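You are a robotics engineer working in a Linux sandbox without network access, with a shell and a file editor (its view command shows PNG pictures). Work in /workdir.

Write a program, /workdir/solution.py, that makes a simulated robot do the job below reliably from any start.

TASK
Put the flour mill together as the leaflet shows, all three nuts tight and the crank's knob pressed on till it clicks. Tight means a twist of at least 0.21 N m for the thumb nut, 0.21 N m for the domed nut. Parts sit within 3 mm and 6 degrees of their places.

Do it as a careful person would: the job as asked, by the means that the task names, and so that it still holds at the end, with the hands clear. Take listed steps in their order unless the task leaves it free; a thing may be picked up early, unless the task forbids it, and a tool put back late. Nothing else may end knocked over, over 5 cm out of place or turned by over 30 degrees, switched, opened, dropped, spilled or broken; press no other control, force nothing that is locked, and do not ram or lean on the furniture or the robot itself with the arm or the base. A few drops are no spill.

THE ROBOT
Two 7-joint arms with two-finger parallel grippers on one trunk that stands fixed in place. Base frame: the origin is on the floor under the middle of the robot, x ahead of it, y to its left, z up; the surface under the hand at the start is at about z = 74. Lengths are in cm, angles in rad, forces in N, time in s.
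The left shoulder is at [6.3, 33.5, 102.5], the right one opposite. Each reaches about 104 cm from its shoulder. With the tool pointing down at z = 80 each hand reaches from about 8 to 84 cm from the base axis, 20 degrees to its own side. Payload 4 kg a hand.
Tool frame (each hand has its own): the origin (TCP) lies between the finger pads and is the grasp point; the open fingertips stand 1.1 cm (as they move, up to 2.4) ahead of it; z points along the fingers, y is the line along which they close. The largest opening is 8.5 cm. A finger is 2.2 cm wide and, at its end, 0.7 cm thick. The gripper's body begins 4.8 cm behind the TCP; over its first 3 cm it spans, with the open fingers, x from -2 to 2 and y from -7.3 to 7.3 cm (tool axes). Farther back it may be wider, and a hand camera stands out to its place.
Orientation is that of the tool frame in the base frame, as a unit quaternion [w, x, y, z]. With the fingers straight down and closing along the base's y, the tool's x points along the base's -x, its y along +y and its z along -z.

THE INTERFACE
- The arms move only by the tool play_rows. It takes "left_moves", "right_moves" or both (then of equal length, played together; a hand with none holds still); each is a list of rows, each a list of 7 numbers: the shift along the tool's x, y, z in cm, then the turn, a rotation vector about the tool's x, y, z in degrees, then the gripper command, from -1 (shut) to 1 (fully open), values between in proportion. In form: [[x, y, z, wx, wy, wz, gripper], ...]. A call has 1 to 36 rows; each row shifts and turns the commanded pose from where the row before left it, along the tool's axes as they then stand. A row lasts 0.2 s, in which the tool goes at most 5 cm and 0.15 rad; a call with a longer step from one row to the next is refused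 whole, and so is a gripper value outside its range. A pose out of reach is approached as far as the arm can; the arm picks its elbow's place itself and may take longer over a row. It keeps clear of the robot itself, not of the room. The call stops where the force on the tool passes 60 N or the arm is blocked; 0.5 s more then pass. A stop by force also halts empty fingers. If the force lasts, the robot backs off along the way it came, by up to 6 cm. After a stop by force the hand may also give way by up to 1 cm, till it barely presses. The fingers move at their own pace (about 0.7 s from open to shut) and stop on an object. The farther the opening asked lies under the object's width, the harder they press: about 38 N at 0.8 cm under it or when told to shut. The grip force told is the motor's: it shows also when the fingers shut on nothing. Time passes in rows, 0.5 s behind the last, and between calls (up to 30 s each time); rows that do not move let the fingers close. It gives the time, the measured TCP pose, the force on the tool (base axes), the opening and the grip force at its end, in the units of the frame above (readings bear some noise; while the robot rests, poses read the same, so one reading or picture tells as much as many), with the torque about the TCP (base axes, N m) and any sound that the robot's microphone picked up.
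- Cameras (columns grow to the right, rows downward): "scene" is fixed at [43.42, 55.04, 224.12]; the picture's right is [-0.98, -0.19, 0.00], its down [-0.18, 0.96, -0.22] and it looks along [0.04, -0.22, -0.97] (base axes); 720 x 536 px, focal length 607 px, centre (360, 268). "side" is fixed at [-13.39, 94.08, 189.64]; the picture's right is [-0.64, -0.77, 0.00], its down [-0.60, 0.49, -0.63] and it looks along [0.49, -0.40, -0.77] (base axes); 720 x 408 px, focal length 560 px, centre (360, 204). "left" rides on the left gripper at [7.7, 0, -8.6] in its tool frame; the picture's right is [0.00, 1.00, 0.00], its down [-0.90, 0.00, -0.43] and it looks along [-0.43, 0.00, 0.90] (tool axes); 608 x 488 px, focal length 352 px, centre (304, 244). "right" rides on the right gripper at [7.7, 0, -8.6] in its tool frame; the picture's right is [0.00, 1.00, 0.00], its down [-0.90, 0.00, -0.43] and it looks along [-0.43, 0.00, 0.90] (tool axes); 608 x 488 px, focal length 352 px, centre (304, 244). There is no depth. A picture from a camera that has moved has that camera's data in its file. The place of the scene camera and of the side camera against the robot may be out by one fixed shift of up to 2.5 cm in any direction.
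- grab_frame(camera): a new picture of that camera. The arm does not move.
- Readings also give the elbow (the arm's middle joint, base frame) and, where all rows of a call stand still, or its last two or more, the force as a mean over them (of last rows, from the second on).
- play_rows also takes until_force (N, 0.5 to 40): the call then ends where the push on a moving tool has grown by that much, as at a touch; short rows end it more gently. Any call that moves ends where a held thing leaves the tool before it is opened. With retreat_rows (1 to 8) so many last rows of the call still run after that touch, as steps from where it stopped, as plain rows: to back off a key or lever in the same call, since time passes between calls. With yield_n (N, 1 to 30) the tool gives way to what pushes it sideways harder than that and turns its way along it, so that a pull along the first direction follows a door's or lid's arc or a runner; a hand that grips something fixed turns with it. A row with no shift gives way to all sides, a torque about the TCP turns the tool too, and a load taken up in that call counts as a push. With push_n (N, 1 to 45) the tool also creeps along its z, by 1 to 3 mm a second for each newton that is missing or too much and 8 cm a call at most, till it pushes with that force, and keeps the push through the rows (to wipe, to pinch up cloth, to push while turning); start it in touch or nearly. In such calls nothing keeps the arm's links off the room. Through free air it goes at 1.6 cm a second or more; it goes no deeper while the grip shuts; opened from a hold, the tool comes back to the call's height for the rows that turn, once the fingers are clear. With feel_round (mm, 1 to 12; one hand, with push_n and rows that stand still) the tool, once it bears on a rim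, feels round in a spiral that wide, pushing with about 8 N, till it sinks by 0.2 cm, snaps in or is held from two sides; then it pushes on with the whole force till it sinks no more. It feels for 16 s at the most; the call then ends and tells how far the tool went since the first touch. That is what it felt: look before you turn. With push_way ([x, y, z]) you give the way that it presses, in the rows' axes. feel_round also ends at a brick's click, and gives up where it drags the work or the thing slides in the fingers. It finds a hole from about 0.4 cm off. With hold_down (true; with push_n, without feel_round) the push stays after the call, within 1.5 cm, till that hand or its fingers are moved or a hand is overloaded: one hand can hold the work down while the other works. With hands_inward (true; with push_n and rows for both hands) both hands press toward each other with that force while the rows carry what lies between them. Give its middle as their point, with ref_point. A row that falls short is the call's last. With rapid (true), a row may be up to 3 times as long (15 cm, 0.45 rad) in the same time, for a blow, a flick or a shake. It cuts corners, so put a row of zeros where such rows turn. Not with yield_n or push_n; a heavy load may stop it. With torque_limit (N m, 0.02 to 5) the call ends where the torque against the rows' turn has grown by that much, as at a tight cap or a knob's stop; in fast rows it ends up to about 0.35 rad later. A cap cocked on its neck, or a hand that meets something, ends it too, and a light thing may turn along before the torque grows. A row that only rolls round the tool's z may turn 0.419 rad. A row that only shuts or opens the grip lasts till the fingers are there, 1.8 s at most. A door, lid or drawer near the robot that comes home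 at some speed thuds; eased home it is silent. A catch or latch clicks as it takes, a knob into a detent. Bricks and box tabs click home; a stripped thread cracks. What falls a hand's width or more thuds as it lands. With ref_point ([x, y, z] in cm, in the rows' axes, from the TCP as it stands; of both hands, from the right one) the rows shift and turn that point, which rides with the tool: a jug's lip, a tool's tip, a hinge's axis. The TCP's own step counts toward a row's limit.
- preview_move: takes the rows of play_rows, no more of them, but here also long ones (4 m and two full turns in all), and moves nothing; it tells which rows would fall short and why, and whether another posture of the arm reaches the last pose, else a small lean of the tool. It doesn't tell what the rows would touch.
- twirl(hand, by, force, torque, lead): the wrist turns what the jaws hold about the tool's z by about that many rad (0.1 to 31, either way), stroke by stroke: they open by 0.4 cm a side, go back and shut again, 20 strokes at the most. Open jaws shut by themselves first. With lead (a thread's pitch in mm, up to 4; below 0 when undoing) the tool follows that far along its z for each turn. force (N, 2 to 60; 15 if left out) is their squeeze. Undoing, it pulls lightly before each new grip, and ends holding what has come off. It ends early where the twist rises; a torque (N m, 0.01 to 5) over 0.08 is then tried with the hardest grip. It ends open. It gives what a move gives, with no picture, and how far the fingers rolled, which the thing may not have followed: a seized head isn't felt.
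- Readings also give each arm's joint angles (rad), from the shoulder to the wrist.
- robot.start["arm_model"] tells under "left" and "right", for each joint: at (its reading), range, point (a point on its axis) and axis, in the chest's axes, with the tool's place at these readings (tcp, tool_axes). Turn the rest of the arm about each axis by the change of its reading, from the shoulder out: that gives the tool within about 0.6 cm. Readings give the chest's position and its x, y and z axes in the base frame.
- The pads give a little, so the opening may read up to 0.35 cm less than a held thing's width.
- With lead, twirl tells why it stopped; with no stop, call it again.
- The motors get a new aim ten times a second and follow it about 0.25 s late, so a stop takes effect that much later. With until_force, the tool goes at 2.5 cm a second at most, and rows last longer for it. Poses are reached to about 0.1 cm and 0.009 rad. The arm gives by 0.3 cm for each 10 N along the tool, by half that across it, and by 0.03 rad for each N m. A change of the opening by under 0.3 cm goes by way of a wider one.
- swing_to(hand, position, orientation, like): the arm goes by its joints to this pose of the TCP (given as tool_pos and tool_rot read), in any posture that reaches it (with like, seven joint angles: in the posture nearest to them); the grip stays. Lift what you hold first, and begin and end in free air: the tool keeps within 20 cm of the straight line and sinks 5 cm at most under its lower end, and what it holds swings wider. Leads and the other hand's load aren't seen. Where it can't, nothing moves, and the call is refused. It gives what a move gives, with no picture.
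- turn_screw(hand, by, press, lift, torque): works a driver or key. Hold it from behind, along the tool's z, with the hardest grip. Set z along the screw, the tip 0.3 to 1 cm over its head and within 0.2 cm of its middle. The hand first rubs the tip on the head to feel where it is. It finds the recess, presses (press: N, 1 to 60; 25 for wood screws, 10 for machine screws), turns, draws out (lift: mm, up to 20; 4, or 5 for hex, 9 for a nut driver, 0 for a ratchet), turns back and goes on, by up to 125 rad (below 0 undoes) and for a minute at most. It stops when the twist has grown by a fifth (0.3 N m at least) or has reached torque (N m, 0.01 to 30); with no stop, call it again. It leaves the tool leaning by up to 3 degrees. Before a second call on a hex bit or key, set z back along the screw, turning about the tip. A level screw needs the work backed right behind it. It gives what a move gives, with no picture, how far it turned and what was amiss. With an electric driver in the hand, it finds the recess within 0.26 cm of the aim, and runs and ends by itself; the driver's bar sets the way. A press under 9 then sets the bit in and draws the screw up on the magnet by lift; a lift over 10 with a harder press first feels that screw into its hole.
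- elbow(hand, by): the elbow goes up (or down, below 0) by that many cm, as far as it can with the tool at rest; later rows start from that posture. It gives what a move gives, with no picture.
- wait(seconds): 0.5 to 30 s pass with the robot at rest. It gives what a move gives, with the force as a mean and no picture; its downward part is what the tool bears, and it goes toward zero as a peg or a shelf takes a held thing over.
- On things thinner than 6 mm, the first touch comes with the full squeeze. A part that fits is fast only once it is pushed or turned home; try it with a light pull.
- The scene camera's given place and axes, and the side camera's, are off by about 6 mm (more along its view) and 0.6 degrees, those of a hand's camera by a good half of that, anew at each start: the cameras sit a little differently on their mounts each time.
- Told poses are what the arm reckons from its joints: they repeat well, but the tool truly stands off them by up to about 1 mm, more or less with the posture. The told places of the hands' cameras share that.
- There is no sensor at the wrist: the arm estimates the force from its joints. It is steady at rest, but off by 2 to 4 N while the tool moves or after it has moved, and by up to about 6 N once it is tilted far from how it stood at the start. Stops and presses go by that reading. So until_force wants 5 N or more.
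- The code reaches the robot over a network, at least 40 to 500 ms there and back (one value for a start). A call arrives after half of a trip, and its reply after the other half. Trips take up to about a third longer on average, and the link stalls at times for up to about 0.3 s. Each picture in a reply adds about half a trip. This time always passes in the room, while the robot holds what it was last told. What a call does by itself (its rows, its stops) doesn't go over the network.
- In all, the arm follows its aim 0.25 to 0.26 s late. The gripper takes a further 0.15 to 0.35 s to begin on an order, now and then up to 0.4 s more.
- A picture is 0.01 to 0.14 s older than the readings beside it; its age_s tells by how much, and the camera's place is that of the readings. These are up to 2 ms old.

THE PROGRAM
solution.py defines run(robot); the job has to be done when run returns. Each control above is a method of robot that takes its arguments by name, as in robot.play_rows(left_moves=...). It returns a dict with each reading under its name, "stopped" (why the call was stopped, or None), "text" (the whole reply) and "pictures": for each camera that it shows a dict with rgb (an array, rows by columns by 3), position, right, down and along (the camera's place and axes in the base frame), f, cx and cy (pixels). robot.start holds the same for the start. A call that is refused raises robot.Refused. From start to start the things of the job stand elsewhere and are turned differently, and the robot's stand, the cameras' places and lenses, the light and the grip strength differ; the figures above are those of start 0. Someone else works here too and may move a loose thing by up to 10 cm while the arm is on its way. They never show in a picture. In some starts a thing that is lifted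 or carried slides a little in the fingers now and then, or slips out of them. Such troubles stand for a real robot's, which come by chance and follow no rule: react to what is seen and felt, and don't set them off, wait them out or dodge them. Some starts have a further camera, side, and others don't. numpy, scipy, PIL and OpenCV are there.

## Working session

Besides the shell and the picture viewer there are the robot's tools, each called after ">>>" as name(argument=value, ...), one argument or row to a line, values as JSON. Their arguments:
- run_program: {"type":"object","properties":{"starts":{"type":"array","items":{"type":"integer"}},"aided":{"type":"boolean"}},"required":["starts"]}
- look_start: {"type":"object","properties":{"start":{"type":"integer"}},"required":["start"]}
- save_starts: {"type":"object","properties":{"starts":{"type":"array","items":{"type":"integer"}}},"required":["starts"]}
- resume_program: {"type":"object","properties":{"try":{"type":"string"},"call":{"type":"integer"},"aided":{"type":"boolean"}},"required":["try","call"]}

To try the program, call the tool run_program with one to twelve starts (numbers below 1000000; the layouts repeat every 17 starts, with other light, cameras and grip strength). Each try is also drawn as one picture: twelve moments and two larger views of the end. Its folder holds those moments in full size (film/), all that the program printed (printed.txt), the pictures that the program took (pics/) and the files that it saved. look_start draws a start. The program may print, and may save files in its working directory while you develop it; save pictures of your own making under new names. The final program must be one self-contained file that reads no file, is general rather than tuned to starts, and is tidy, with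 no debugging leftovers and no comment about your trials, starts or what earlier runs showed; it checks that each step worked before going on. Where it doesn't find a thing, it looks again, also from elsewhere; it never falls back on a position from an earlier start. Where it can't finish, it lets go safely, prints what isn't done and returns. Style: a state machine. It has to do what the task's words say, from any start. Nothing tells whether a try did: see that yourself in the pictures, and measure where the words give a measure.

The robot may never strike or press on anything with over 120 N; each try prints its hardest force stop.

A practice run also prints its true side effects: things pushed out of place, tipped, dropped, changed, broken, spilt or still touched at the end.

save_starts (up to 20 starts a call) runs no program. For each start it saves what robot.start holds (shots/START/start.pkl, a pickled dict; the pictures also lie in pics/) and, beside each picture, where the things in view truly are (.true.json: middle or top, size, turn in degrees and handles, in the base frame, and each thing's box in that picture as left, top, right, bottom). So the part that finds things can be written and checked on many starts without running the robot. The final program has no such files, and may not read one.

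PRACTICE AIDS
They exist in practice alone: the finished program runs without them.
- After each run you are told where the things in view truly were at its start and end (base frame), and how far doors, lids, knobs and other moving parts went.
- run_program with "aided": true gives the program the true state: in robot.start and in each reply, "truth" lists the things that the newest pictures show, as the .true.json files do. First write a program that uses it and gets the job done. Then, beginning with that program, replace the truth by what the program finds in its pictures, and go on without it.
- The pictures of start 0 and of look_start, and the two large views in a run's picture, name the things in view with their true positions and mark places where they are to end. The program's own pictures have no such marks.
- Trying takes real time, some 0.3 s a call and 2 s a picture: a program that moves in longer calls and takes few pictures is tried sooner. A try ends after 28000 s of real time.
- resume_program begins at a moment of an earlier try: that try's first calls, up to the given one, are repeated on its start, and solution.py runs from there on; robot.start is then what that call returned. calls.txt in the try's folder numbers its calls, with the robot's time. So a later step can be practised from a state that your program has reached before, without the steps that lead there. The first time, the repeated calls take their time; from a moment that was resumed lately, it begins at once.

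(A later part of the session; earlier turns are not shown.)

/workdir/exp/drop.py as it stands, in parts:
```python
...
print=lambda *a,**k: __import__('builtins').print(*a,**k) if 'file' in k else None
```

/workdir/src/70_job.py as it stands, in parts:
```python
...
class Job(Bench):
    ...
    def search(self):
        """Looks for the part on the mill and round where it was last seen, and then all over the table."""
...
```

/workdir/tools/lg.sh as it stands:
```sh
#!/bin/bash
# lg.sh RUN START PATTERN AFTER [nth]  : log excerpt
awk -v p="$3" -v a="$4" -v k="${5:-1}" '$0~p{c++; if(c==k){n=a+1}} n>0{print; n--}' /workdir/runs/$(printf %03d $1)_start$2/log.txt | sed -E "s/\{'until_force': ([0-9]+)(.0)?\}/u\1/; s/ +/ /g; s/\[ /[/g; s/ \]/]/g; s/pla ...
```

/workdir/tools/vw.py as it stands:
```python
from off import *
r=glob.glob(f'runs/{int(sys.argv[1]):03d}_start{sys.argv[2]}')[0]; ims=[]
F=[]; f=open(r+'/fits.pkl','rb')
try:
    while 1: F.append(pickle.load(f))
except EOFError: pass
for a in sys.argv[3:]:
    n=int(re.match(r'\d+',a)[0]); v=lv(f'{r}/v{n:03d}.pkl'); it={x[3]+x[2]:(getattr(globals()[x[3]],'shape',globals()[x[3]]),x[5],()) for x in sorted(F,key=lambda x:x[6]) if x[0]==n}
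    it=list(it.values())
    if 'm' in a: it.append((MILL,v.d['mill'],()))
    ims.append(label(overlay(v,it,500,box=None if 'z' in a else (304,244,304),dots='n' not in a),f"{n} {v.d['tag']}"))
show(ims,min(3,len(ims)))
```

```bash
cd /workdir; cat src/45_finder.py
```

```text
# ---------------------------------------------------------------- finding loose parts

def rough_mill(view):
    """The pose of the mill to within a few cm, from the pale tray on the red table; None if that does not show."""
    grid = np.dstack(np.meshgrid(np.arange(-10.0, 130), np.arange(-110.0, 110), [BOARD], indexing='ij'))
    pale, red = (sample(view.coloured(colour), view.project(grid), cv2.BORDER_CONSTANT) / 255
                 for colour in (PINE, MAHOGANY))
    near = np.dstack(np.meshgrid(np.arange(-55.0, 56), np.arange(-55.0, 56), [BOARD - 0.5], indexing='ij'))
    found = []
    for yaw in range(-44, 45, 2):
        gap = TRAY.solids[0].gap(moved(turn('z', -yaw), near))
        inside, around = (cv2.filter2D(tones, -1, area / area.sum(), borderType=cv2.BORDER_CONSTANT)
                          for tones, area in ((pale - red, gap < 0), (red - pale, (gap > 0) & (gap < 6))))
        scores = np.maximum(inside, 0) * around
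        found.append((scores.max(), *grid.reshape(-1, 3)[scores.argmax(), :2], yaw))
    score, x, y, yaw = max(found)
    return shift(x, y) @ turn('z', yaw) if score > 0.02 else None


def settled(kind, pose):
    """The pose of a resting part, set exactly upright on its support if it stands nearly so."""
    if kind.reversible and pose[2, 2] < -0.2:
        pose = pose @ shift(z=kind.shape.high[2]) @ turn('x', 180)
    if angle(pose[:3, 2], UP) > 2 + 20 / kind.shape.size ** 1.5:
        return pose
    upright = shift(*moved(pose, kind.shape.centre)) @ turn('z', heading(pose)) @ shift(*-kind.shape.centre)
    levels = np.array([TABLE] + [block.high[2] for block in SUPPORTS])
    drop = min(upright[2, 3] - levels, key=abs)
    return shift(z=-drop * (abs(drop) < 0.65)) @ upright


def likeness(views, kind, pose, support, solids):
    """How well the views bear out a part, from the share of its outline that shows and from its colour."""
    points, colour = moved(pose, kind.mark[0]), kind.mark[1]
    shares = np.concatenate([sample(view.coloured(colour), view.project(points)[None])[0][view.shows(points, solids)]
                             for view in views]) / 255
    return support * min(1.0, 0.3 + 1.4 * (shares.sum() + 1) / (len(shares) + 2))


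class Finder:
    """Tries the ways in which a part can rest on the table against the edges and colours in a set of views."""

    STEP, SCALE, LEVEL = 0.35, 9.0, 76.0
    CORNER, EXTENT = np.array([-34.0, -70.0]), np.array([70.0, 140.0])
    SURE, PLAUSIBLE = 0.56, 0.33
    # For each manner of resting, how much it is believed, and how far a fit may shift and turn the part.
    MANNERS = {'upright': (1.0, (0.3, 0.3, 0.05, 1, 1, 10)), 'leaning': (0.9, (0.3, 0.3, 0.2, 4, 4, 10)),
               'lying': (0.9, (0.3, 0.3, 0.05, 1, 1, 10)), 'inverted': (0.9, (0.3, 0.3, 0.05, 1, 1, 10)),
               'tumbled': (0.8, (0.4, 0.4, 0.3, 6, 6, 10))}

    def __init__(self, views, mill, solids):
        self.views, self.mill, self.solids = views, mill, solids
        x, y = np.meshgrid(*(np.arange(0, length, self.STEP) for length in self.EXTENT), indexing='ij')
        spots = np.c_[x.ravel(), y.ravel(), 0 * x.ravel()] + [*self.CORNER, 0]
        self.columns, self.ground = x.shape[1], ground_level(spots)
        spots[:, 2] = self.ground
        self.index = np.flatnonzero((np.abs(spots[:, 0] - 1) < 24) & (np.abs(spots[:, 1]) < 59)
                                    & (LEAFLET_FOOT.gap(spots) > 0))
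        self.spots = spots[self.index].astype(np.float32)
        self.eyes = moved(inverse(mill), [view.eye for view in views]).astype(np.float32)
        slants = np.linalg.norm(self.spots[:, None, :2] - self.eyes[:, :2], axis=2) / (self.eyes[:, 2] - self.LEVEL)
        for slant, view in zip(slants.T, views):
            near = np.flatnonzero(slant < 1.2)
            slant[near] += 2 * ~view.shows(moved(mill, self.spots[near] + 1.5 * UP), solids, margin=15)
        self.choice = np.argsort(slants, 1)[:, :4]
        self.valid = np.take_along_axis(slants, self.choice, 1) < 1.2
        self.charts = np.zeros((len(views), *(self.EXTENT * self.SCALE).astype(int), 9), np.uint8)
        for chart, view in zip(self.charts, views):
            self.draw(chart, view)

    def from_above(self, view, image):
        plane = moved(self.mill, np.c_[self.CORNER + [[0, 0], [1, 0], [0, 1]], [self.LEVEL] * 3])
        origin, x, y = (plane - view.eye) @ view.pose[:3, :3]
        lens = np.c_[view.focal * np.eye(3)[:, :2], [*view.middle, 1]]
        return cv2.warpPerspective(image, lens @ np.c_[(y - origin) / self.SCALE, (x - origin) / self.SCALE, origin],
                                   self.charts.shape[2:0:-1], flags=cv2.INTER_LINEAR | cv2.WARP_INVERSE_MAP,
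                                   borderMode=cv2.BORDER_REPLICATE)

    def draw(self, chart, view):
        """Charts the view from straight above: the strength of edges in eight directions; layer 8 is for a colour."""
        grain = grain_of(self.from_above(view, view.image), 3.5)
        for layer, double in enumerate(np.arange(8) * np.pi / 4):
            strength = np.maximum(grain @ np.float32([np.cos(double), np.sin(double)]), 0) ** 2
            chart[..., layer] = cv2.blur(cv2.dilate((255 * strength).astype(np.uint8), np.ones((3, 3))), (3, 3))

    def read(self, rows, heights, points, layers, count):
        """The mean of the charts at points set on some of the spots, over the steepest views of each spot."""
        choice, valid = self.choice[rows, :count], self.valid[rows, :count]
        eyes = self.eyes[choice][:, :, None]
        stretch = (eyes[..., 2] - self.LEVEL) / np.maximum(eyes[..., 2] - (heights[:, None, None] + points[:, 2]), 1)
        cell = choice[:, :, None]
        for axis in (0, 1):
            place = (self.spots[rows, axis, None, None] + points[:, axis] - eyes[..., axis]) * stretch
            place = (place + (eyes[..., axis] - float(self.CORNER[axis]))) * self.SCALE + 0.5
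            size = self.charts.shape[1 + axis]
            cell = cell * size + np.clip(place, 0, size - 1).astype(int)
        return (self.charts.ravel()[cell * 9 + layers].mean(2) / 255 * valid).sum(1) / (valid.sum(1) + 0.25)

    def relief(self, solids):
        """The ground with the solids standing on it."""
        ground, spots = self.ground.copy(), moved(self.mill, self.spots) * [1, 1, 0]
        for solid in solids:
            rows = np.flatnonzero(self.around(solid.pose[:3, 3], solid.bulk))
            levels = solid.pose[2, 3] + np.arange(-solid.bulk, solid.bulk, 0.2)
            tops = (levels * (solid.gap(spots[rows, None] + levels[:, None] * UP) < 0.1)).max(1)
            ground[self.index[rows]] = np.maximum(ground[self.index[rows]], tops)
        return ground

    def around(self, place, radius):
        return np.linalg.norm((self.spots - moved(inverse(self.mill), place))[:, :2], axis=1) < radius

    def attitudes(self, kind, manner):
        """Attitudes of a part, each with its tilt over an edge of the tray and the spots where it may occur."""
        def spins(period):
            count = 1 + int(np.radians(period) * kind.shape.size / 1.4)
            return [turn('z', period * each / count) for each in range(count)]

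        if manner == 'tumbled':
            axes, sweep_of_tilt = ('xy', 350) if kind.period > 90 else ('y', 180)
            return [(spin @ turn(axis, tilt), np.eye(4), True) for axis in axes for spin in spins(360)
                    for tilt in range(0, sweep_of_tilt // (1 + kind.reversible) + 1, 10)]
        if manner != 'leaning':
            found = {'upright': spins(kind.period),
                     'lying': [spin @ side for side in kind.lying for spin in spins(180 if kind.reversible else 360)],
                     'inverted': [spin @ turn('x', 180) for spin in spins(kind.period) if not kind.reversible]}
            return [(attitude, np.eye(4), True) for attitude in found[manner]]
        found = []
        for axis, sign in itertools.product((0, 1), (1, -1)):
            beyond = sign * (self.spots[:, axis] - (TRAY.high if sign > 0 else TRAY.low)[axis])
            near = (beyond > -1.5) & (beyond < 5) & (TRAY.solids[0].gap(self.spots) < 5)
            for tilt in np.radians([7, 14, 22, 30]):
                tip = twist(tilt * sign * np.cross(UP, np.eye(3)[axis]))
                found += [(spin, tip, near) for spin in spins(kind.period)]
        return found

    def guesses(self, kind, manner, free, ground, count):
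        """The likeliest poses, on the free spots, for a part that rests in the given manner."""
        shape, found, outlines = kind.shape, [], {}
        for attitude, tip, allowed in self.attitudes(kind, manner):
            rows = np.flatnonzero(free & allowed)
            pose = tip @ attitude @ shift(*-shape.centre)
            levels = moved(attitude, shape.points)[:, 2]
            feet = moved(pose, thinned(shape.points, 80) if manner == 'tumbled'
                         else thinned(shape.points[levels < levels.min() + 0.1], 30))
            heights = np.zeros(len(rows), np.float32)
            for cell, foot in zip(np.round(feet[:, :2] / self.STEP).astype(int) @ [self.columns, 1], feet):
                np.maximum(heights, ground[self.index[rows] + cell] - foot[2], heights)
            vertical = tuple(pose[2, :3].round(2))
            if vertical not in outlines:
                outlines[vertical] = [thinned(each, 60) for each in shape.outline(moved(inverse(pose), [2, 1, 60]))]
            points, tangents = outlines[vertical]
            points, core = moved(pose, points).astype(np.float32), moved(pose, shape.core).astype(np.float32)
            tangents = tangents @ pose[:3, :3].T
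            layers = np.round(np.arctan2(-tangents[:, 1], tangents[:, 0]) * 8 / np.pi).astype(int) % 8
            for few, views, kept in ((12, 2, 1500), (30, 3, 200), (60, 4, 30)):
                scores = (self.read(rows, heights, thinned(points, few), thinned(layers, few), views)
                          * np.minimum(0.1 + self.read(rows, heights, core[:few // 4], 8, views), 0.7))
                best = np.argsort(-scores)[:kept]
                rows, heights, scores = rows[best], heights[best], scores[best]
            found += [(score, np.r_[spot[:2], height], pose)
                      for score, spot, height in zip(scores, self.spots[rows], heights)]
        chosen = []
        for _, centre, pose in sorted(found, key=lambda each: -each[0])[:600]:
            rivals = [other for middle, other in chosen if np.linalg.norm(middle - centre) < 1.5]
            if len(rivals) < 2 and all(np.linalg.norm(rotation_between(other, pose)) > 0.45 for other in rivals):
                chosen.append((centre, pose))
            if len(chosen) == count:
                break
        return [self.mill @ shift(*centre) @ pose for centre, pose in chosen]

    def sightings(self, parts, taken):
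        """Scored poses for parts of one kind, outside the taken solids.

        Tumbled attitudes are tried last, round where a part was lost and round the best of the doubtful poses.
        """
        kind, screens = parts[0].kind, self.solids + taken
        for chart, view in zip(self.charts, self.views):
            chart[..., 8] = self.from_above(view, view.coloured(kind.colour))
        rows = np.flatnonzero(self.valid[:, 0])
        body = np.float32(thinned(kind.shape.core, 16) - kind.shape.centre * [1, 1, 0])
        free, ground, found = np.zeros(len(self.spots), bool), self.ground, []
        free[rows] = self.read(rows, self.spots[rows, 2], body, 8, 3) > 0.02
        free[free] = clearance(taken, moved(self.mill, self.spots[free] + UP)[:, None]) > 0.6
        for manner, (belief, spreads) in self.MANNERS.items():
            found.sort(key=lambda each: -each[0])
            sure = [pose for score, pose in found if score > self.SURE]
            is_settled = sure and (len(parts) == 1 or any(distance(sure[0], each) > 3 for each in sure))
            if is_settled and (kind.shape.size > 8 or manner == 'tumbled'):
                break
            if manner == 'tumbled':
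                areas = [self.around(moved(pose, kind.shape.centre), 2.5) for _, pose in found[:4 * len(parts)]]
                areas += [self.around(part.last_seen, 15) for part in parts if part.last_seen is not None]
                free, ground = np.any(areas or [free], 0), self.relief(taken + [peg.at(self.mill) for peg in PEGS])
            for guess in self.guesses(kind, manner, free, ground, 16 if manner == 'tumbled' else 2 * len(parts) + 2):
                centre = moved(inverse(self.mill) @ guess, kind.shape.centre)
                row = np.abs(self.spots - centre)[:, :2].sum(1).argmin()
                views = [self.views[each] for each in self.choice[row][self.valid[row]]]
                if views:
                    reaches = (7, 5, 4, 3, 2) if manner == 'tumbled' else (4, 3, 2)
                    pose, support = fit(views, kind.shape, guess, spreads, screens, reaches)
                    found.append((belief * likeness(views, kind, pose, support, screens), pose))
        return found

    def find(self, parts, taken):
        """Gives each of the parts a pose, or None; the plainer a part is, the later it gets its turn."""
        kinds = sorted(dict.fromkeys(part.kind for part in parts), key=lambda kind: -kind.shape.size)
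        groups = [[kind] for kind in kinds if kind.shape.size > 6.5]
        groups += [[kind for kind in kinds[len(groups):] if (kind is DOMED_NUT) == last] for last in (False, True)]
        for group in groups:
            wanted = [part for part in parts if part.kind in group]
            found = []
            for kind in group:
                alike = [part for part in wanted if part.kind is kind]
                for score, pose in self.sightings(alike, taken):
                    doubts = sum(part.doubts(pose) for part in alike)
                    found.append((score * 0.75 ** doubts, score, kind, pose))
            for part in wanted:
                part.pose = None
            for _, score, kind, pose in sorted(found, key=lambda each: -each[0]):
                part = next((part for part in wanted if part.kind is kind and part.pose is None), None)
                overlap = np.mean(clearance(taken, moved(pose, kind.shape.core)[:, None]) < 0)
                if part and score > self.PLAUSIBLE and overlap < 0.15:
                    part.pose = pose
                    taken = taken + [solid.at(pose) for solid in kind.shape.solids]
```

```bash
cd /workdir; tools/lg.sh 13 6 "DROP crank" 700 2 | grep -E "look|seen|move|SETBACK|found|RESULT|DROP" | awk '/look/{k=$5$6$7$9$11; if(k==p)next; p=k} {print}' | cut -c1-170 | head -70
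```

```text
DROP crank [-14.47 2.58 94.77] 0
 look v104 call 404 TRUE [-13.69 5.33 76.3] yaw 123.0 tilt 90 z [75.0, 77.6]
 seen crank 0.47 [-13.7 5.3 76.4] t90 | 0.46 [-15.7 4.1 76.4] t90 | 0.44 [-13.7 5.3 76.2] t90 |
 found crank (array([-13.72, 5.32, 76.35]), 90)
 move left cost 25.5 fam (0, 180, 15, 1.15) w 1.2 spin 0 open 3.4 -> (array([-14.43, -16.57, 76.31]), 135, 60)
 look v109 call 419 TRUE [-13.69 5.23 82.4] yaw 123.0 tilt 90 z [81.0, 83.7]
 look v110 call 423 TRUE [-15.09 -16.17 87.1] yaw 137.0 tilt 60 z [81.1, 93.1]
 look v111 call 435 TRUE [-16.89 -10.97 76.3] yaw 144.0 tilt 90 z [75.0, 77.6]
 seen crank 0.58 [-16.9 -10.9 76.3] t90 | 0.55 [-16.8 -11.1 76.4] t89 | 0.37 [-18.3 -12.8 76.2] t90 |
 found crank (array([-16.93, -10.94, 76.26]), 90)
 move right cost 24.7 fam (0, 180, 15, 1.15) w 1.2 spin 0 open 3.4 -> (array([-15. , -16.81, 76.31]), 90, 60)
 look v117 call 460 TRUE [-14.79 -16.07 87.3] yaw 90.0 tilt 60 z [81.3, 93.3]
 look v118 call 474 TRUE [-11.49 -11.67 75.9] yaw 83.0 tilt 167 z [72.8, 79.0]
 seen crank 0.63 [-11.5 -11.7 76.] t167 | 0.47 [-11.7 -12.1 78.2] t13 | 0.47 [-11.7 -12.2 78.3] t13 |
 found crank (array([-11.52, -11.66, 75.98]), 167)
 move left cost 17.6 fam (1, 180, 0, 1.15) w 1.6 spin 0 open 3.8 -> (array([3.48, 32.52, 76.7]), -45, 168)
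 look v123 call 493 TRUE [-11.49 -11.77 81.9] yaw 84.0 tilt 167 z [78.8, 85.0]
 look v124 call 498 TRUE [0.1 35.94 81.9] yaw 135.0 tilt 168 z [78.9, 84.9]
 look v125 call 508 TRUE [0 35.94 75.9] yaw 135.0 tilt 167 z [72.9, 79.0]
 move left cost 19.5 fam (1, 180, 70, 1.15) w 1.6 spin 0 open 3.8 -> (array([-15. , 8.81, 76.31]), -90, 60)
 look v127 call 520 TRUE [-15.09 7.93 87.2] yaw -91.0 tilt 60 z [81.2, 93.2]
 look v128 call 530 TRUE [-14.49 4.13 78.5] yaw -88.0 tilt 18 z [75.1, 81.9]
 seen crank 0.56 [-14.8 3.6 76.] t167 | 0.42 [-15. 3.8 77.] t1 | 0.35 [10.4 16.5 76.] t14 |
 found crank (array([10.4 , 16.47, 75.98]), 14)
 look v132 call 539 TRUE [0.31 17.14 76.9] yaw -90.0 tilt 0 z [75.2, 78.7] TRUE [0.3 25.94 76.9] yaw -87.0 tilt 0 z [75.2, 78.7]
 move left cost 7.5 fam (0, 0, 0, 1.15) w 5.6 spin 0 open 6.4 -> (array([0.01, 36. , 75.2]), 0, 0)
 look v134 call 547 TRUE [0 35.94 82.9] yaw -90.0 tilt 1 z [81.1, 84.7] TRUE [0.3 25.94 76.9] yaw -87.0 tilt 0 z [75.2, 78.7]
 look v135 call 554 TRUE [0 35.84 76.9] yaw -90.0 tilt 0 z [75.2, 78.7] TRUE [0.3 25.94 76.9] yaw -87.0 tilt 0 z [75.2, 78.7]
 move left cost 5.1 fam (0, 0, 0, 1.15) w 5.6 spin 0 open 7.8 -> (array([0.01, 20 , 75.2]), 0, 0)
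 move left cost 5.0 fam (0, 0, 0, 1.15) w 5.6 spin 0 open 7.8 -> (array([0 , 26. , 75.2]), 0, 0)
 move left cost 5.0 fam (0, 0, 0, 1.15) w 5.6 spin 0 open 7.8 -> (array([0.01, 20 , 75.2]), 0, 0)
 look v144 call 599 TRUE [0.1 35.84 76.9] yaw -90.0 tilt 0 z [75.2, 78.7] TRUE [0 19.94 76.9] yaw -90.0 tilt 0 z [75.2, 78.7]
 move left cost 5.0 fam (0, 0, 0, 1.15) w 5.6 spin 0 open 7.8 -> (array([0 , 26. , 75.2]), 0, 0)
 move left cost 5.0 fam (0, 0, 0, 1.15) w 5.6 spin 0 open 7.8 -> (array([0.01, 20 , 75.2]), 0, 0)
 move left cost 5.0 fam (0, 0, 0, 1.15) w 5.6 spin 0 open 7.8 -> (array([0 , 26. , 75.2]), 0, 0)
 move left cost 5.0 fam (0, 0, 0, 1.15) w 5.6 spin 0 open 7.8 -> (array([0.01, 20 , 75.2]), 0, 0)
 move left cost 5.0 fam (0, 0, 0, 1.15) w 5.6 spin 0 open 7.8 -> (array([0 , 26. , 75.2]), 0, 0)
 move left cost 5.0 fam (0, 0, 0, 1.15) w 5.6 spin 0 open 7.8 -> (array([0.01, 20 , 75.2]), 0, 0)
 move left cost 5.0 fam (0, 0, 0, 1.15) w 5.6 spin 0 open 7.8 -> (array([0 , 26. , 75.2]), 0, 0)
 move left cost 5.0 fam (0, 0, 0, 1.15) w 5.6 spin 0 open 7.8 -> (array([0.01, 20 , 75.2]), 0, 0)
 move left cost 5.0 fam (0, 0, 0, 1.15) w 5.6 spin 0 open 7.8 -> (array([0 , 26. , 75.2]), 0, 0)
 move left cost 5.0 fam (0, 0, 0, 1.15) w 5.6 spin 0 open 7.8 -> (array([0.01, 20 , 75.2]), 0, 0)
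 move left cost 5.0 fam (0, 0, 0, 1.15) w 5.6 spin 0 open 7.8 -> (array([0 , 26. , 75.2]), 0, 0)
 move left cost 5.0 fam (0, 0, 0, 1.15) w 5.6 spin 0 open 7.8 -> (array([0.01, 20 , 75.2]), 0, 0)
 move left cost 5.0 fam (0, 0, 0, 1.15) w 5.6 spin 0 open 7.8 -> (array([0 , 26. , 75.2]), 0, 0)
 move left cost 5.0 fam (0, 0, 0, 1.15) w 5.6 spin 0 open 7.8 -> (array([0.01, 20 , 75.2]), 0, 0)
 move left cost 5.0 fam (0, 0, 0, 1.15) w 5.6 spin 0 open 7.8 -> (array([0 , 26. , 75.2]), 0, 0)
 move left cost 5.0 fam (0, 0, 0, 1.15) w 5.6 spin 0 open 7.8 -> (array([0.01, 20 , 75.2]), 0, 0)
 move left cost 5.0 fam (0, 0, 0, 1.15) w 5.6 spin 0 open 7.8 -> (array([0 , 26. , 75.2]), 0, 0)
 move left cost 5.0 fam (0, 0, 0, 1.15) w 5.6 spin 0 open 7.8 -> (array([0.01, 20 , 75.2]), 0, 0)
```

```bash
cd /workdir; tools/lg.sh 13 28 "DROP pillar" 75 | grep -vE "fit |likeness" | cut -c1-150 | head -60
```

```text
DROP pillar [1.01 -11.79 86.74] 0
 #69 165s l p1 [0.96 -11.86 97.42] F [-1 1 0] w 4.0 part [1.04 -11.79 86.79] {'heard': 'thud'}
RECOVER pillar cpu 45 
 #70 166s l p1 [0.96 -11.86 97.41] F [0 1 0] w 4.93 
SEARCH pillar cpu 45 
 #71 168s l swing [-6.17 -20.55 96.01] F [0 0 -1] w 4.93 
 #72 169s l p1 [-6.16 -20.53 96.01] F [0 0 0] w 8.53 
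 look v22 call 73 TRUE [2.67 -24.46 81.1] yaw -90.0 tilt 0 z [75.2, 87.0] TRUE [0.97 -11.76 81.1] yaw -78.0 tilt 0 z [75.2, 87.0]
 #74 171s l swing [-6.21 -10.5 96.] F [-1 -2 0] w 8.53 
 look v23 call 75 TRUE [2.67 -24.46 81.1] yaw -90.0 tilt 0 z [75.2, 87.0] TRUE [0.97 -11.76 81.1] yaw -78.0 tilt 0 z [75.2, 87.0]
 #76 174s l swing [2.28 -19.04 103.95] F [-2 0 0] w 8.53 
 #77 175s l swing [2.24 -18.94 95.97] F [-3 -2 1] w 8.53 
 look v24 call 78 TRUE [2.67 -24.46 81.1] yaw -90.0 tilt 0 z [75.2, 87.0] TRUE [0.97 -11.76 81.1] yaw -78.0 tilt 0 z [75.2, 87.0]
 #79 177s l swing [2.29 -8.94 104.05] F [-1 -1 0] w 8.53 
 #80 178s l swing [2.31 -8.98 95.95] F [0 -1 0] w 8.53 
 look v25 call 81 TRUE [2.67 -24.46 81.1] yaw -90.0 tilt 0 z [75.2, 87.0] TRUE [0.97 -11.76 81.1] yaw -78.0 tilt 0 z [75.2, 87.0]
 seen pillar 0.81 [1. -11.8 81.1] t0 | 0.26 [-22.5 -25.5 81.1] t0 | 0.24 [-22.9 -22.4 79.9] t0 |
 found pillar (array([1. , -11.78, 81.1]), 0)
APPROACH pillar cpu 46 
 #82 182s l p1 [2.15 -8.31 95.99] F [-4 4 2] w 4.37 
!! SETBACK approach pillar the left arm has no clear way
RECOVER pillar cpu 49 
 #83 186s l p1 [2.15 -8.39 96.02] F [-1 -1 -1] w 5.33 
SEARCH pillar cpu 49 
 #84 189s l swing [15.9 3.69 114.47] F [-2 0 -3] w 5.33 
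 #85 192s l swing [-4.2 -16.95 94.92] F [0 -2 -1] w 5.33 
 #86 193s l p1 [-4.22 -16.96 94.91] F [-1 -2 -1] w 8.53 
 look v26 call 87 TRUE [2.67 -24.46 81.1] yaw -90.0 tilt 0 z [75.2, 87.0] TRUE [0.97 -11.76 81.1] yaw -78.0 tilt 0 z [75.2, 87.0]
 #88 196s l swing [-7.67 -8.97 95.97] F [0 -2 0] w 8.53 
 look v27 call 89 TRUE [2.67 -24.46 81.1] yaw -90.0 tilt 0 z [75.2, 87.0] TRUE [0.97 -11.76 81.1] yaw -78.0 tilt 0 z [75.2, 87.0]
 #90 199s l swing [2.3 -18.96 96.97] F [-1 0 0] w 8.53 
 #91 200s l swing [2.29 -18.96 95.99] F [-2 -2 -1] w 8.53 
 look v28 call 92 TRUE [2.67 -24.46 81.1] yaw -90.0 tilt 0 z [75.2, 87.0] TRUE [0.97 -11.76 81.1] yaw -78.0 tilt 0 z [75.2, 87.0]
 #93 201s l swing [2.31 -8.92 104.06] F [-1 -2 0] w 8.53 
 #94 203s l swing [2.26 -8.98 95.95] F [0 -1 0] w 8.53 
 look v29 call 95 TRUE [2.67 -24.46 81.1] yaw -90.0 tilt 0 z [75.2, 87.0] TRUE [0.97 -11.76 81.1] yaw -78.0 tilt 0 z [75.2, 87.0]
 seen pillar 0.83 [1. -11.8 81.1] t0 | 0.23 [-23. -19.4 79.9] t0 | 0.18 [2.4 -11.2 81.1] t0 |
 found pillar (array([1.01, -11.79, 81.1]), 0)
APPROACH pillar cpu 51 
 #96 207s l p1 [2.06 -8.42 96.06] F [-6 5 0] w 4.37 
!! SETBACK approach pillar the left arm has no clear way
RECOVER pillar cpu 55 
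 #97 211s l p1 [2.03 -8.47 96.04] F [0 -2 -1] w 5.24 
SEARCH pillar cpu 55 
 #98 214s l swing [15.85 3.61 114.5] F [-2 1 0] w 5.24 
 #99 216s l swing [-4.22 -16.9 94.95] F [-2 -2 -2] w 5.24 
 #100 218s l p1 [-4.22 -16.91 94.94] F [-2 -2 -2] w 8.53 
 look v30 call 101 TRUE [2.67 -24.46 81.1] yaw -90.0 tilt 0 z [75.2, 87.0] TRUE [0.97 -11.76 81.1] yaw -78.0 tilt 0 z [75.2, 87.0]
 #102 220s l swing [-7.7 -8.93 95.98] F [1 -3 -2] w 8.53 
 look v31 call 103 TRUE [2.67 -24.46 81.1] yaw -90.0 tilt 0 z [75.2, 87.0] TRUE [0.97 -11.76 81.1] yaw -78.0 tilt 0 z [75.2, 87.0]
 #104 223s l swing [2.32 -18.9 97.05] F [-1 -1 -1] w 8.53 
 #105 224s l swing [2.3 -18.91 95.92] F [-1 -1 2] w 8.53 
 look v32 call 106 TRUE [2.67 -24.46 81.1] yaw -90.0 tilt 0 z [75.2, 87.0] TRUE [0.97 -11.76 81.1] yaw -78.0 tilt 0 z [75.2, 87.0]
 #107 226s l swing [2.24 -8.94 104.03] F [-1 -2 1] w 8.53 
 #108 228s l swing [2.25 -8.89 95.97] F [-1 -2 1] w 8.53 
 look v33 call 109 TRUE [2.67 -24.46 81.1] yaw -90.0 tilt 0 z [75.2, 87.0] TRUE [0.97 -11.76 81.1] yaw -78.0 tilt 0 z [75.2, 87.0]
 seen pillar 0.83 [1. -11.8 81.1] t0 | 0.23 [-22.5 3.8 81.1] t0 | 0.18 [2.3 -11.1 81.1] t1 |
 found pillar (array([1.01, -11.8 , 81.1]), 0)
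APPROACH pillar cpu 56 
 #110 232s l p1 [2.1 -8.4 95.99] F [-5 3 1] w 4.37 
```

```bash
cd /workdir; grep -n -B14 -m1 "SETBACK set_down bush" runs/013_start21/log.txt | sed -E 's/ +/ /g' | cut -c1-170; echo; grep -n -B12 -A8 -m1 "SETBACK search pillar" runs/013_start28/log.txt | sed -E 's/ +/ /g' | cut -c1-170
```

```text
353- look v52 call 245 TRUE [20.26 -7.75 75.3 ] yaw -57.0 tilt 90 z [73.6, 77.1]
354- fit measure BUSH sup 0.72 c [20.29 -7.79 75.41] d [0.01 0.08 0.01] rot [0.2 0.3 0. ] yaw 33.7 tilt 90.8
355- fit measure BUSH sup 0.72 c [20.28 -7.78 75.4 ] d [ 0.01 -0.01 0.01] rot [-0.2 0.4 -0. ] yaw 34.0 tilt 90.9
356- likeness 0.72
357- move left cost 16.9 fam (1, 0, 70, 0.45) w 2.8 spin 0 open 5.0 -> (array([-15. , -4.45, 76.56]), -90, 90)
358-PICK bush cpu 105 
359- #246 556s l play_2 [19.91 -8.08 82.24] F [-2 0 1] w 5.0 
360- #247 558s l play_11 {'until_force': 8} [19.87 -8.12 77.18] F [-1 -1 2] w 5.0 
361- #248 560s l play_2 [19.88 -8.13 77.23] F [-2 -1 3] w 5.0 
362- #249 561s l play_1 [19.88 -8.12 77.21] F [-1 -1 3] w 2.81 
363- #250 563s l play_6 [19.83 -8.06 83.27] F [-1 0 2] w 2.81 part [18.97 -8.62 81.49] 
364- look v53 call 251 TRUE [20.26 -7.75 81.4 ] yaw -57.0 tilt 90 z [79.7, 83.2]
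365- fit inspect_load BUSH sup 0.58 c [20.23 -7.79 81.48] d [-0.04 -0.01 -0.01] rot [-0. 0. -0.] yaw 33.6 tilt 91.0
366-SET_DOWN bush cpu 106 
367:!! SETBACK set_down bush the left arm has no clear way

454- #294 596s l swing [ 13.22 -24.49 106.43] F [-2 -1 -1] w 4.19 
455- #295 598s l swing [ 11.96 -19.11 104.41] F [-1 -2 -2] w 4.19 
456- #296 601s l swing [ 0.48 -11.95 97.07] F [-1 -3 -1] w 4.19 
457- #297 602s l swing [ 0.53 -11.97 92.03] F [-3 -1 -1] w 4.19 
458- look v72 call 298 TRUE [ 2.67 -24.46 81.1 ] yaw -90.0 tilt 0 z [75.2, 87.0] TRUE [ 8.57 -14.16 75.9 ] yaw -87.0 tilt 100 z [73.7, 78.2]
459- fit measure PILLAR sup 0.16 c [ 0.9 -11.85 81.1 ] d [-0.13 -0.01 0. ] rot [ 0. -0. -0.] yaw 0.1 tilt 0.0
460- fit measure PILLAR sup 0.23 c [ 0.93 -11.46 81.1 ] d [-0.01 -0.02 0. ] rot [-0. 0. -0.] yaw 0.1 tilt 0.0
461- likeness 0.09
462-!! SETBACK approach pillar it is no longer where it was
463-RECOVER pillar cpu 117 
464- #299 604s l play_1 [ 0.53 -11.96 92.07] F [-2 0 -2] w 5.08 
465-SEARCH pillar cpu 117 
466:!! SETBACK search pillar the left arm has no clear way
467-RECOVER pillar cpu 130 
468- #300 619s l play_1 [ 0.57 -12.22 92.08] F [ 0 -4 -2] w 5.95 
469-RESULT GAVEUP crank
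470-CASE drawer
471-APPROACH drawer cpu 130 
472-!! SETBACK approach domed nut no grasp suits it
473-RECOVER domed nut cpu 131 
474- #301 621s l play_1 [ 0.56 -12.3 92.06] F [ 1 -6 -5] w 6.85 
```

```bash
cd /workdir; for s in 13 10 32; do grep -B5 "was held up" runs/013_start$s/log.txt | grep -vE "fit |likeness" | sed -E 's/ +/ /g' | cut -c1-230; echo; done
```

```text
 #278 601s l play_2 [-15.23 41.86 82.52] F [0 2 1] w 6.96 
 #279 603s l play_10 {'until_force': 8} [-15.19 41.88 77.47] F [0 1 2] w 6.96 
 #280 604s l play_2 [-15.17 41.9 77.51] F [0 0 2] w 6.96 
 #281 606s l play_1 [-15.18 41.89 77.52] F [0 0 2] w 4.63 
 #282 609s l play_6 [-15.2 41.92 83.46] F [-2 1 2] w 0.0 part [-15.2 41.93 81.14] stopped in row 6 (left hand): the held thing left the tool; the commanded pose is now the measured one 
!! SETBACK pick lower millstone the left hand was held up
--
 #528 1108s l play_2 [-15.03 -0.04 82.81] F [-1 2 3] w 5.12 
 #529 1111s l play_10 {'until_force': 8} [-15.02 0.01 77.8 ] F [-1 0 2] w 5.12 
 #530 1112s l play_2 [-15.03 0.01 77.82] F [-1 0 2] w 5.12 
 #531 1113s l play_1 [-15.03 0.01 77.83] F [-1 0 2] w 2.72 
 #532 1115s l play_7 [-14.99 -0.02 83.03] F [-1 2 3] w 0.0 part [-14.96 -0.01 80.4 ] stopped in row 7 (left hand): the held thing left the tool; the commanded pose is now the measured one 
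!! SETBACK pick domed nut the left hand was held up

 #1283 2828s l play_2 [-14.93 20.33 83.13] F [-1 2 1] w 7.85 
 #1284 2830s l play_10 {'until_force': 8} [-14.97 20.36 78.11] F [-1 1 1] w 7.85 
 #1285 2832s l play_2 [-14.94 20.37 78.16] F [0 1 1] w 7.85 
 #1286 2834s l play_1 [-14.93 20.36 78.17] F [0 1 1] w 5.64 
 #1287 2836s l play_7 [-14.94 20.39 83.68] F [-2 0 -1] w 0.0 part [-14.93 18.08 80.72] stopped in row 7 (left hand): the held thing left the tool; the commanded pose is now the measured one 
!! SETBACK pick drawer the left hand was held up

 #315 837s l play_2 [-2.25 17.15 83.35] F [ 0 -1 1] w 6.44 
 #316 840s l play_10 {'until_force': 8} [-2.25 17.23 78.34] F [ 1 -1 -1] w 6.44 
 #317 841s l play_2 [-2.23 17.22 78.39] F [ 1 -1 -1] w 6.44 
 #318 843s l play_1 [-2.24 17.23 78.41] F [ 1 -1 -1] w 5.66 
 #319 845s l play_6 [-2.27 17.2 84.32] F [ 0 -1 0] w 0.0 part [ 0.25 17.2 81.11] stopped in row 6 (left hand): the held thing left the tool; the commanded pose is now the measured one 
!! SETBACK pick drawer the left hand was held up
--
 #335 881s l play_2 [-2.77 17.32 83.53] F [1 0 0] w 6.44 
 #336 884s l play_11 {'until_force': 8} [-2.71 17.31 78.48] F [ 1 -2 1] w 6.44 
 #337 885s l play_2 [-2.72 17.31 78.48] F [ 1 -2 1] w 6.44 
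 #338 887s l play_1 [-2.73 17.35 78.5 ] F [ 1 -3 1] w 5.66 
 #339 889s l play_6 [-2.73 17.41 84.49] F [ 0 -2 3] w 0.0 part [-0.13 17.4 81.2 ] stopped in row 6 (left hand): the held thing left the tool; the commanded pose is now the measured one 
!! SETBACK pick drawer the left hand was held up
--
 look v198 call 733 TRUE [ -2.18 -19.99 82.3 ] yaw -17.0 tilt 90 z [80.4, 84.2] TRUE [ 11.52 -26.49 74.7 ] yaw 21.0 tilt 0 z [74.0, 75.4]
SET_DOWN thumb nut cpu 689 
 #734 1807s r swing [ -2.91 -20.85 97.01] F [-2 -2 -5] w 0.0 part [ -1.82 -19.12 95.02] {'heard': 'thud'}
 #735 1808s r swing [ -2.92 -20.87 96.99] F [ 0 -1 -4] w 0.0 part [ -1.83 -19.14 95. ] stopped (right hand): the held thing left the tool; the commanded pose is now the measured one 
!! SETBACK set_down thumb nut the right arm was held up
```

```bash
cd /workdir; for s in 6 13 10 18 21 28 31 22 32 9; do awk -v s=$s '/look v/{l=$0} /RESULT/{gsub(/ +/," ",l); sub(/.*call [0-9]+/,"",l); gsub(/ z \[[^]]*\]/,"",l); gsub(/yaw [-0-9.]+ /,"",l); r=$0; gsub(/ +/," ",r); sub(/RESULT /,"",r); sub(/setbacks/,"sb",r); print s,r,"|",l}' runs/013_start$s/log.txt; done | python -c "
import sys,re,numpy as np
for l in sys.stdin:
    a,b=l.split('|'); 
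    if 'READY' in a:
        m=re.search(r'\[(.*?)\] (\d+)',a); p=np.array(m[1].split(),float); t=int(m[2])
        T=[(np.linalg.norm(np.array(x.split(),float)-p),int(y)) for x,y in re.findall(r'TRUE \[(.*?)\] tilt (\d+)',b)]
        if not T: continue
        d,tt=min(T)
        if d<0.4 and (abs(tt-t)<5 or abs(tt-t)>175 and any(k in a for k in('worm','upper','case','pillar','bridge'))): continue
    print(l.strip())
"
```

```text
6 READY bush sb 2 [-15.07 -0.1 76.75] 0 v 55 |  TRUE [-13.69 12.63 1.3 ] tilt 90
6 GAVEUP crank |  TRUE [ 0.1 35.84 76.9 ] tilt 0 TRUE [ 0. 19.94 83. ] tilt 0
6 GAVEUP spindle |
13 READY lower millstone sb 2 [-11.33 11.34 76.1 ] 0 v 79 |  TRUE [-11.28 11.25 76.1 ] tilt 180
13 GAVEUP stone case |  TRUE [-11.89 19.95 81.2 ] tilt 80
13 READY spindle sb 2 [-19.55 25.67 84.8 ] 0 v 254 |  TRUE [-40.9 44.14 0.9 ] tilt 92
10 GAVEUP pillar |  TRUE [ 2.81 -24.49 81.1 ] tilt 0 TRUE [ 3.71 -11.99 76.1 ] tilt 90
10 GAVEUP upper millstone |  TRUE [ 3.41 17.11 77.6 ] tilt 146
10 GAVEUP feed worm |  TRUE [-7.89 18.11 82.9 ] tilt 0 TRUE [ 0.51 26.41 76.9 ] tilt 0
18 GAVEUP hopper |  TRUE [-15.1 17.96 84.6 ] tilt 1
18 GAVEUP drawer |  TRUE [ 0.3 17.14 76.9 ] tilt 0 TRUE [ 0.01 25.94 76.9 ] tilt 0
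21 GAVEUP bush |  TRUE [20.26 -7.75 81.4 ] tilt 90
21 GAVEUP bridge bar |
21 GAVEUP drawer |  TRUE [ -8.02 -16.09 77. ] tilt 90
28 GAVEUP crank |  TRUE [ 2.67 -24.46 81.1 ] tilt 0 TRUE [ 8.57 -14.16 75.9 ] tilt 100
28 GAVEUP drawer |  TRUE [ 2.67 -24.46 81.1 ] tilt 0 TRUE [ 8.57 -14.16 75.9 ] tilt 100
28 READY spindle sb 2 [-18.36 28.4 84.8 ] 0 v 168 |  TRUE [ 1.38 -9.86 83.7 ] tilt 30
28 READY bridge bar sb 1 [-12.21 -22.73 75.7 ] 0 v 175 |  TRUE [-12.13 -22.85 76.4 ] tilt 5
28 GAVEUP feed worm |  TRUE [-18.51 28.35 76.7 ] tilt 0
31 GAVEUP hopper |  TRUE [-15.05 15.95 84.7 ] tilt 0
31 GAVEUP drawer |  TRUE [-9.95 10.15 77.7 ] tilt 17 TRUE [-11.76 46.05 76.5 ] tilt 14
22 GAVEUP spindle |  TRUE [ 12.18 -10.69 75.5 ] tilt 96
22 GAVEUP crank |  TRUE [-17.72 -13.14 76.1 ] tilt 90
32 READY spindle sb 3 [-18.61 25.14 85.07] 9 v 85 |  TRUE [ -1.88 -12.29 76. ] tilt 92
32 GAVEUP bush |  TRUE [-19.67 25.21 76.7 ] tilt 0
32 READY bridge bar sb 1 [ -7.09 -20.97 75.7 ] 0 v 230 |  TRUE [ -7.08 -20.89 76.3 ] tilt 4
9 GAVEUP crank |  TRUE [ 10.03 -21.77 75.1 ] tilt 90
9 GAVEUP crank |  TRUE [ 10.03 -21.77 75.1 ] tilt 90
9 READY bridge bar sb 1 [-16.83 -13.63 76.56] 30 v 171 |  TRUE [-16.87 -13.47 76.6 ] tilt 148
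```

```bash
cd /workdir; export OMP_NUM_THREADS=1 OPENBLAS_NUM_THREADS=1; grep -n "TRUE" runs/013_start13/log.txt | sed -n '/v6[89]\|v7[0-9]/p' | cut -c1-120; python tools/vw.py 13 13 79zn 68zn 79n; cat tools/off.py
```

```text
434:  look v68 call 277 TRUE [-15.2   41.85  76.1 ] yaw -75.0 tilt 0 z [75.2, 77.0]
456:  look v69 call 286 TRUE [-15.1   41.75  76.1 ] yaw -74.0 tilt 0 z [75.2, 77.0]
458:  look v70 call 288 TRUE [-15.1   41.75  76.1 ] yaw -74.0 tilt 0 z [75.2, 77.0]
460:  look v71 call 290 TRUE [-15.1   41.75  76.1 ] yaw -74.0 tilt 0 z [75.2, 77.0]
462:  look v72 call 292 TRUE [-15.1   41.75  76.1 ] yaw -74.0 tilt 0 z [75.2, 77.0]
468:  look v73 call 295 TRUE [-15.1   41.75  76.1 ] yaw -74.0 tilt 0 z [75.2, 77.0]
484:  look v74 call 301 TRUE [-15.    41.75  82.1 ] yaw -74.0 tilt 0 z [81.2, 83.0]
494:  look v75 call 307 TRUE [-11.28  11.25  76.1 ] yaw -91.0 tilt 180 z [75.2, 77.0]
496:  look v76 call 309 TRUE [-11.28  11.25  76.1 ] yaw -91.0 tilt 180 z [75.2, 77.0]
498:  look v77 call 311 TRUE [-11.28  11.25  76.1 ] yaw -91.0 tilt 180 z [75.2, 77.0]
501:  look v78 call 314 TRUE [-11.28  11.25  76.1 ] yaw -91.0 tilt 180 z [75.2, 77.0]
508:  look v79 call 318 TRUE [-11.28  11.25  76.1 ] yaw -91.0 tilt 180 z [75.2, 77.0]
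import glob,pickle,sys,re,json
for f in sorted(glob.glob('/workdir/src/*.py')): exec(compile(open(f).read(),f,'exec'))
np.set_printoptions(suppress=True,precision=3,linewidth=170)
def lv(f):
    d=pickle.load(open(f,'rb')); T=d['told']
    v=View(dict(right=T[:3,0],down=T[:3,1],along=T[:3,2],position=T[:3,3],rgb=cv2.imdecode(d['png'],1),f=d['focal'],cx=d['middle'][0]+.5,cy=d['middle'][1]+.5))
    v.pose=d['pose']; v.d=d; v.tool=T@inverse(CAMERA_MOUNT); v.file=f
    if 'width' in d: v.blockers=[s.at(v.tool) for s in hand_solids(d['width'])]
    return v
def overlay(v,items,size=600,pad=15,box=None,dots=True):
    P=[v.trace(s,p,sol)[1] for s,p,sol in items]; P=np.vstack(P) if P else np.zeros((0,2))
    if box is None:
        if len(P): c=(P.min(0)+P.max(0))/2; r=(P.max(0)-P.min(0)).max()/2+pad
        else: c=np.array([304,244]); r=304
    else: c=np.array(box[:2]); r=box[2]
    k=size/2/r; A=np.array([[k,0,size/2-k*c[0]],[0,k,size/2-k*c[1]]])
    im=cv2.warpAffine(v.rgb,A,(size,size),flags=cv2.INTER_CUBIC)
    if dots:
      for p in P: cv2.circle(im,tuple(np.round((A@[*p,1])*8).astype(int)),8 if size>=400 else 5,(0,120,255),-1,cv2.LINE_AA,3)
    return im
def label(im,t): cv2.putText(im,t,(3,13),0,.42,(0,0,0),3,cv2.LINE_AA); cv2.putText(im,t,(3,13),0,.42,(0,255,255),1,cv2.LINE_AA); return im
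def show(ims,cols=3,out='/workdir/v/a.png'):
    ims=list(ims); ims+=[ims[0]*0]*(-len(ims)%cols)
    cv2.imwrite(out,np.vstack([np.hstack(ims[i:i+cols]) for i in range(0,len(ims),cols)])[...,::-1])
def truth(s):
    T={}
    for f in glob.glob(f'/workdir/shots/{s%17}/pics/*.true.json'):
        for t in json.load(open(f))['things']: T[(t['name'],tuple(t['centre']))]=t
    return list(T.values())
```

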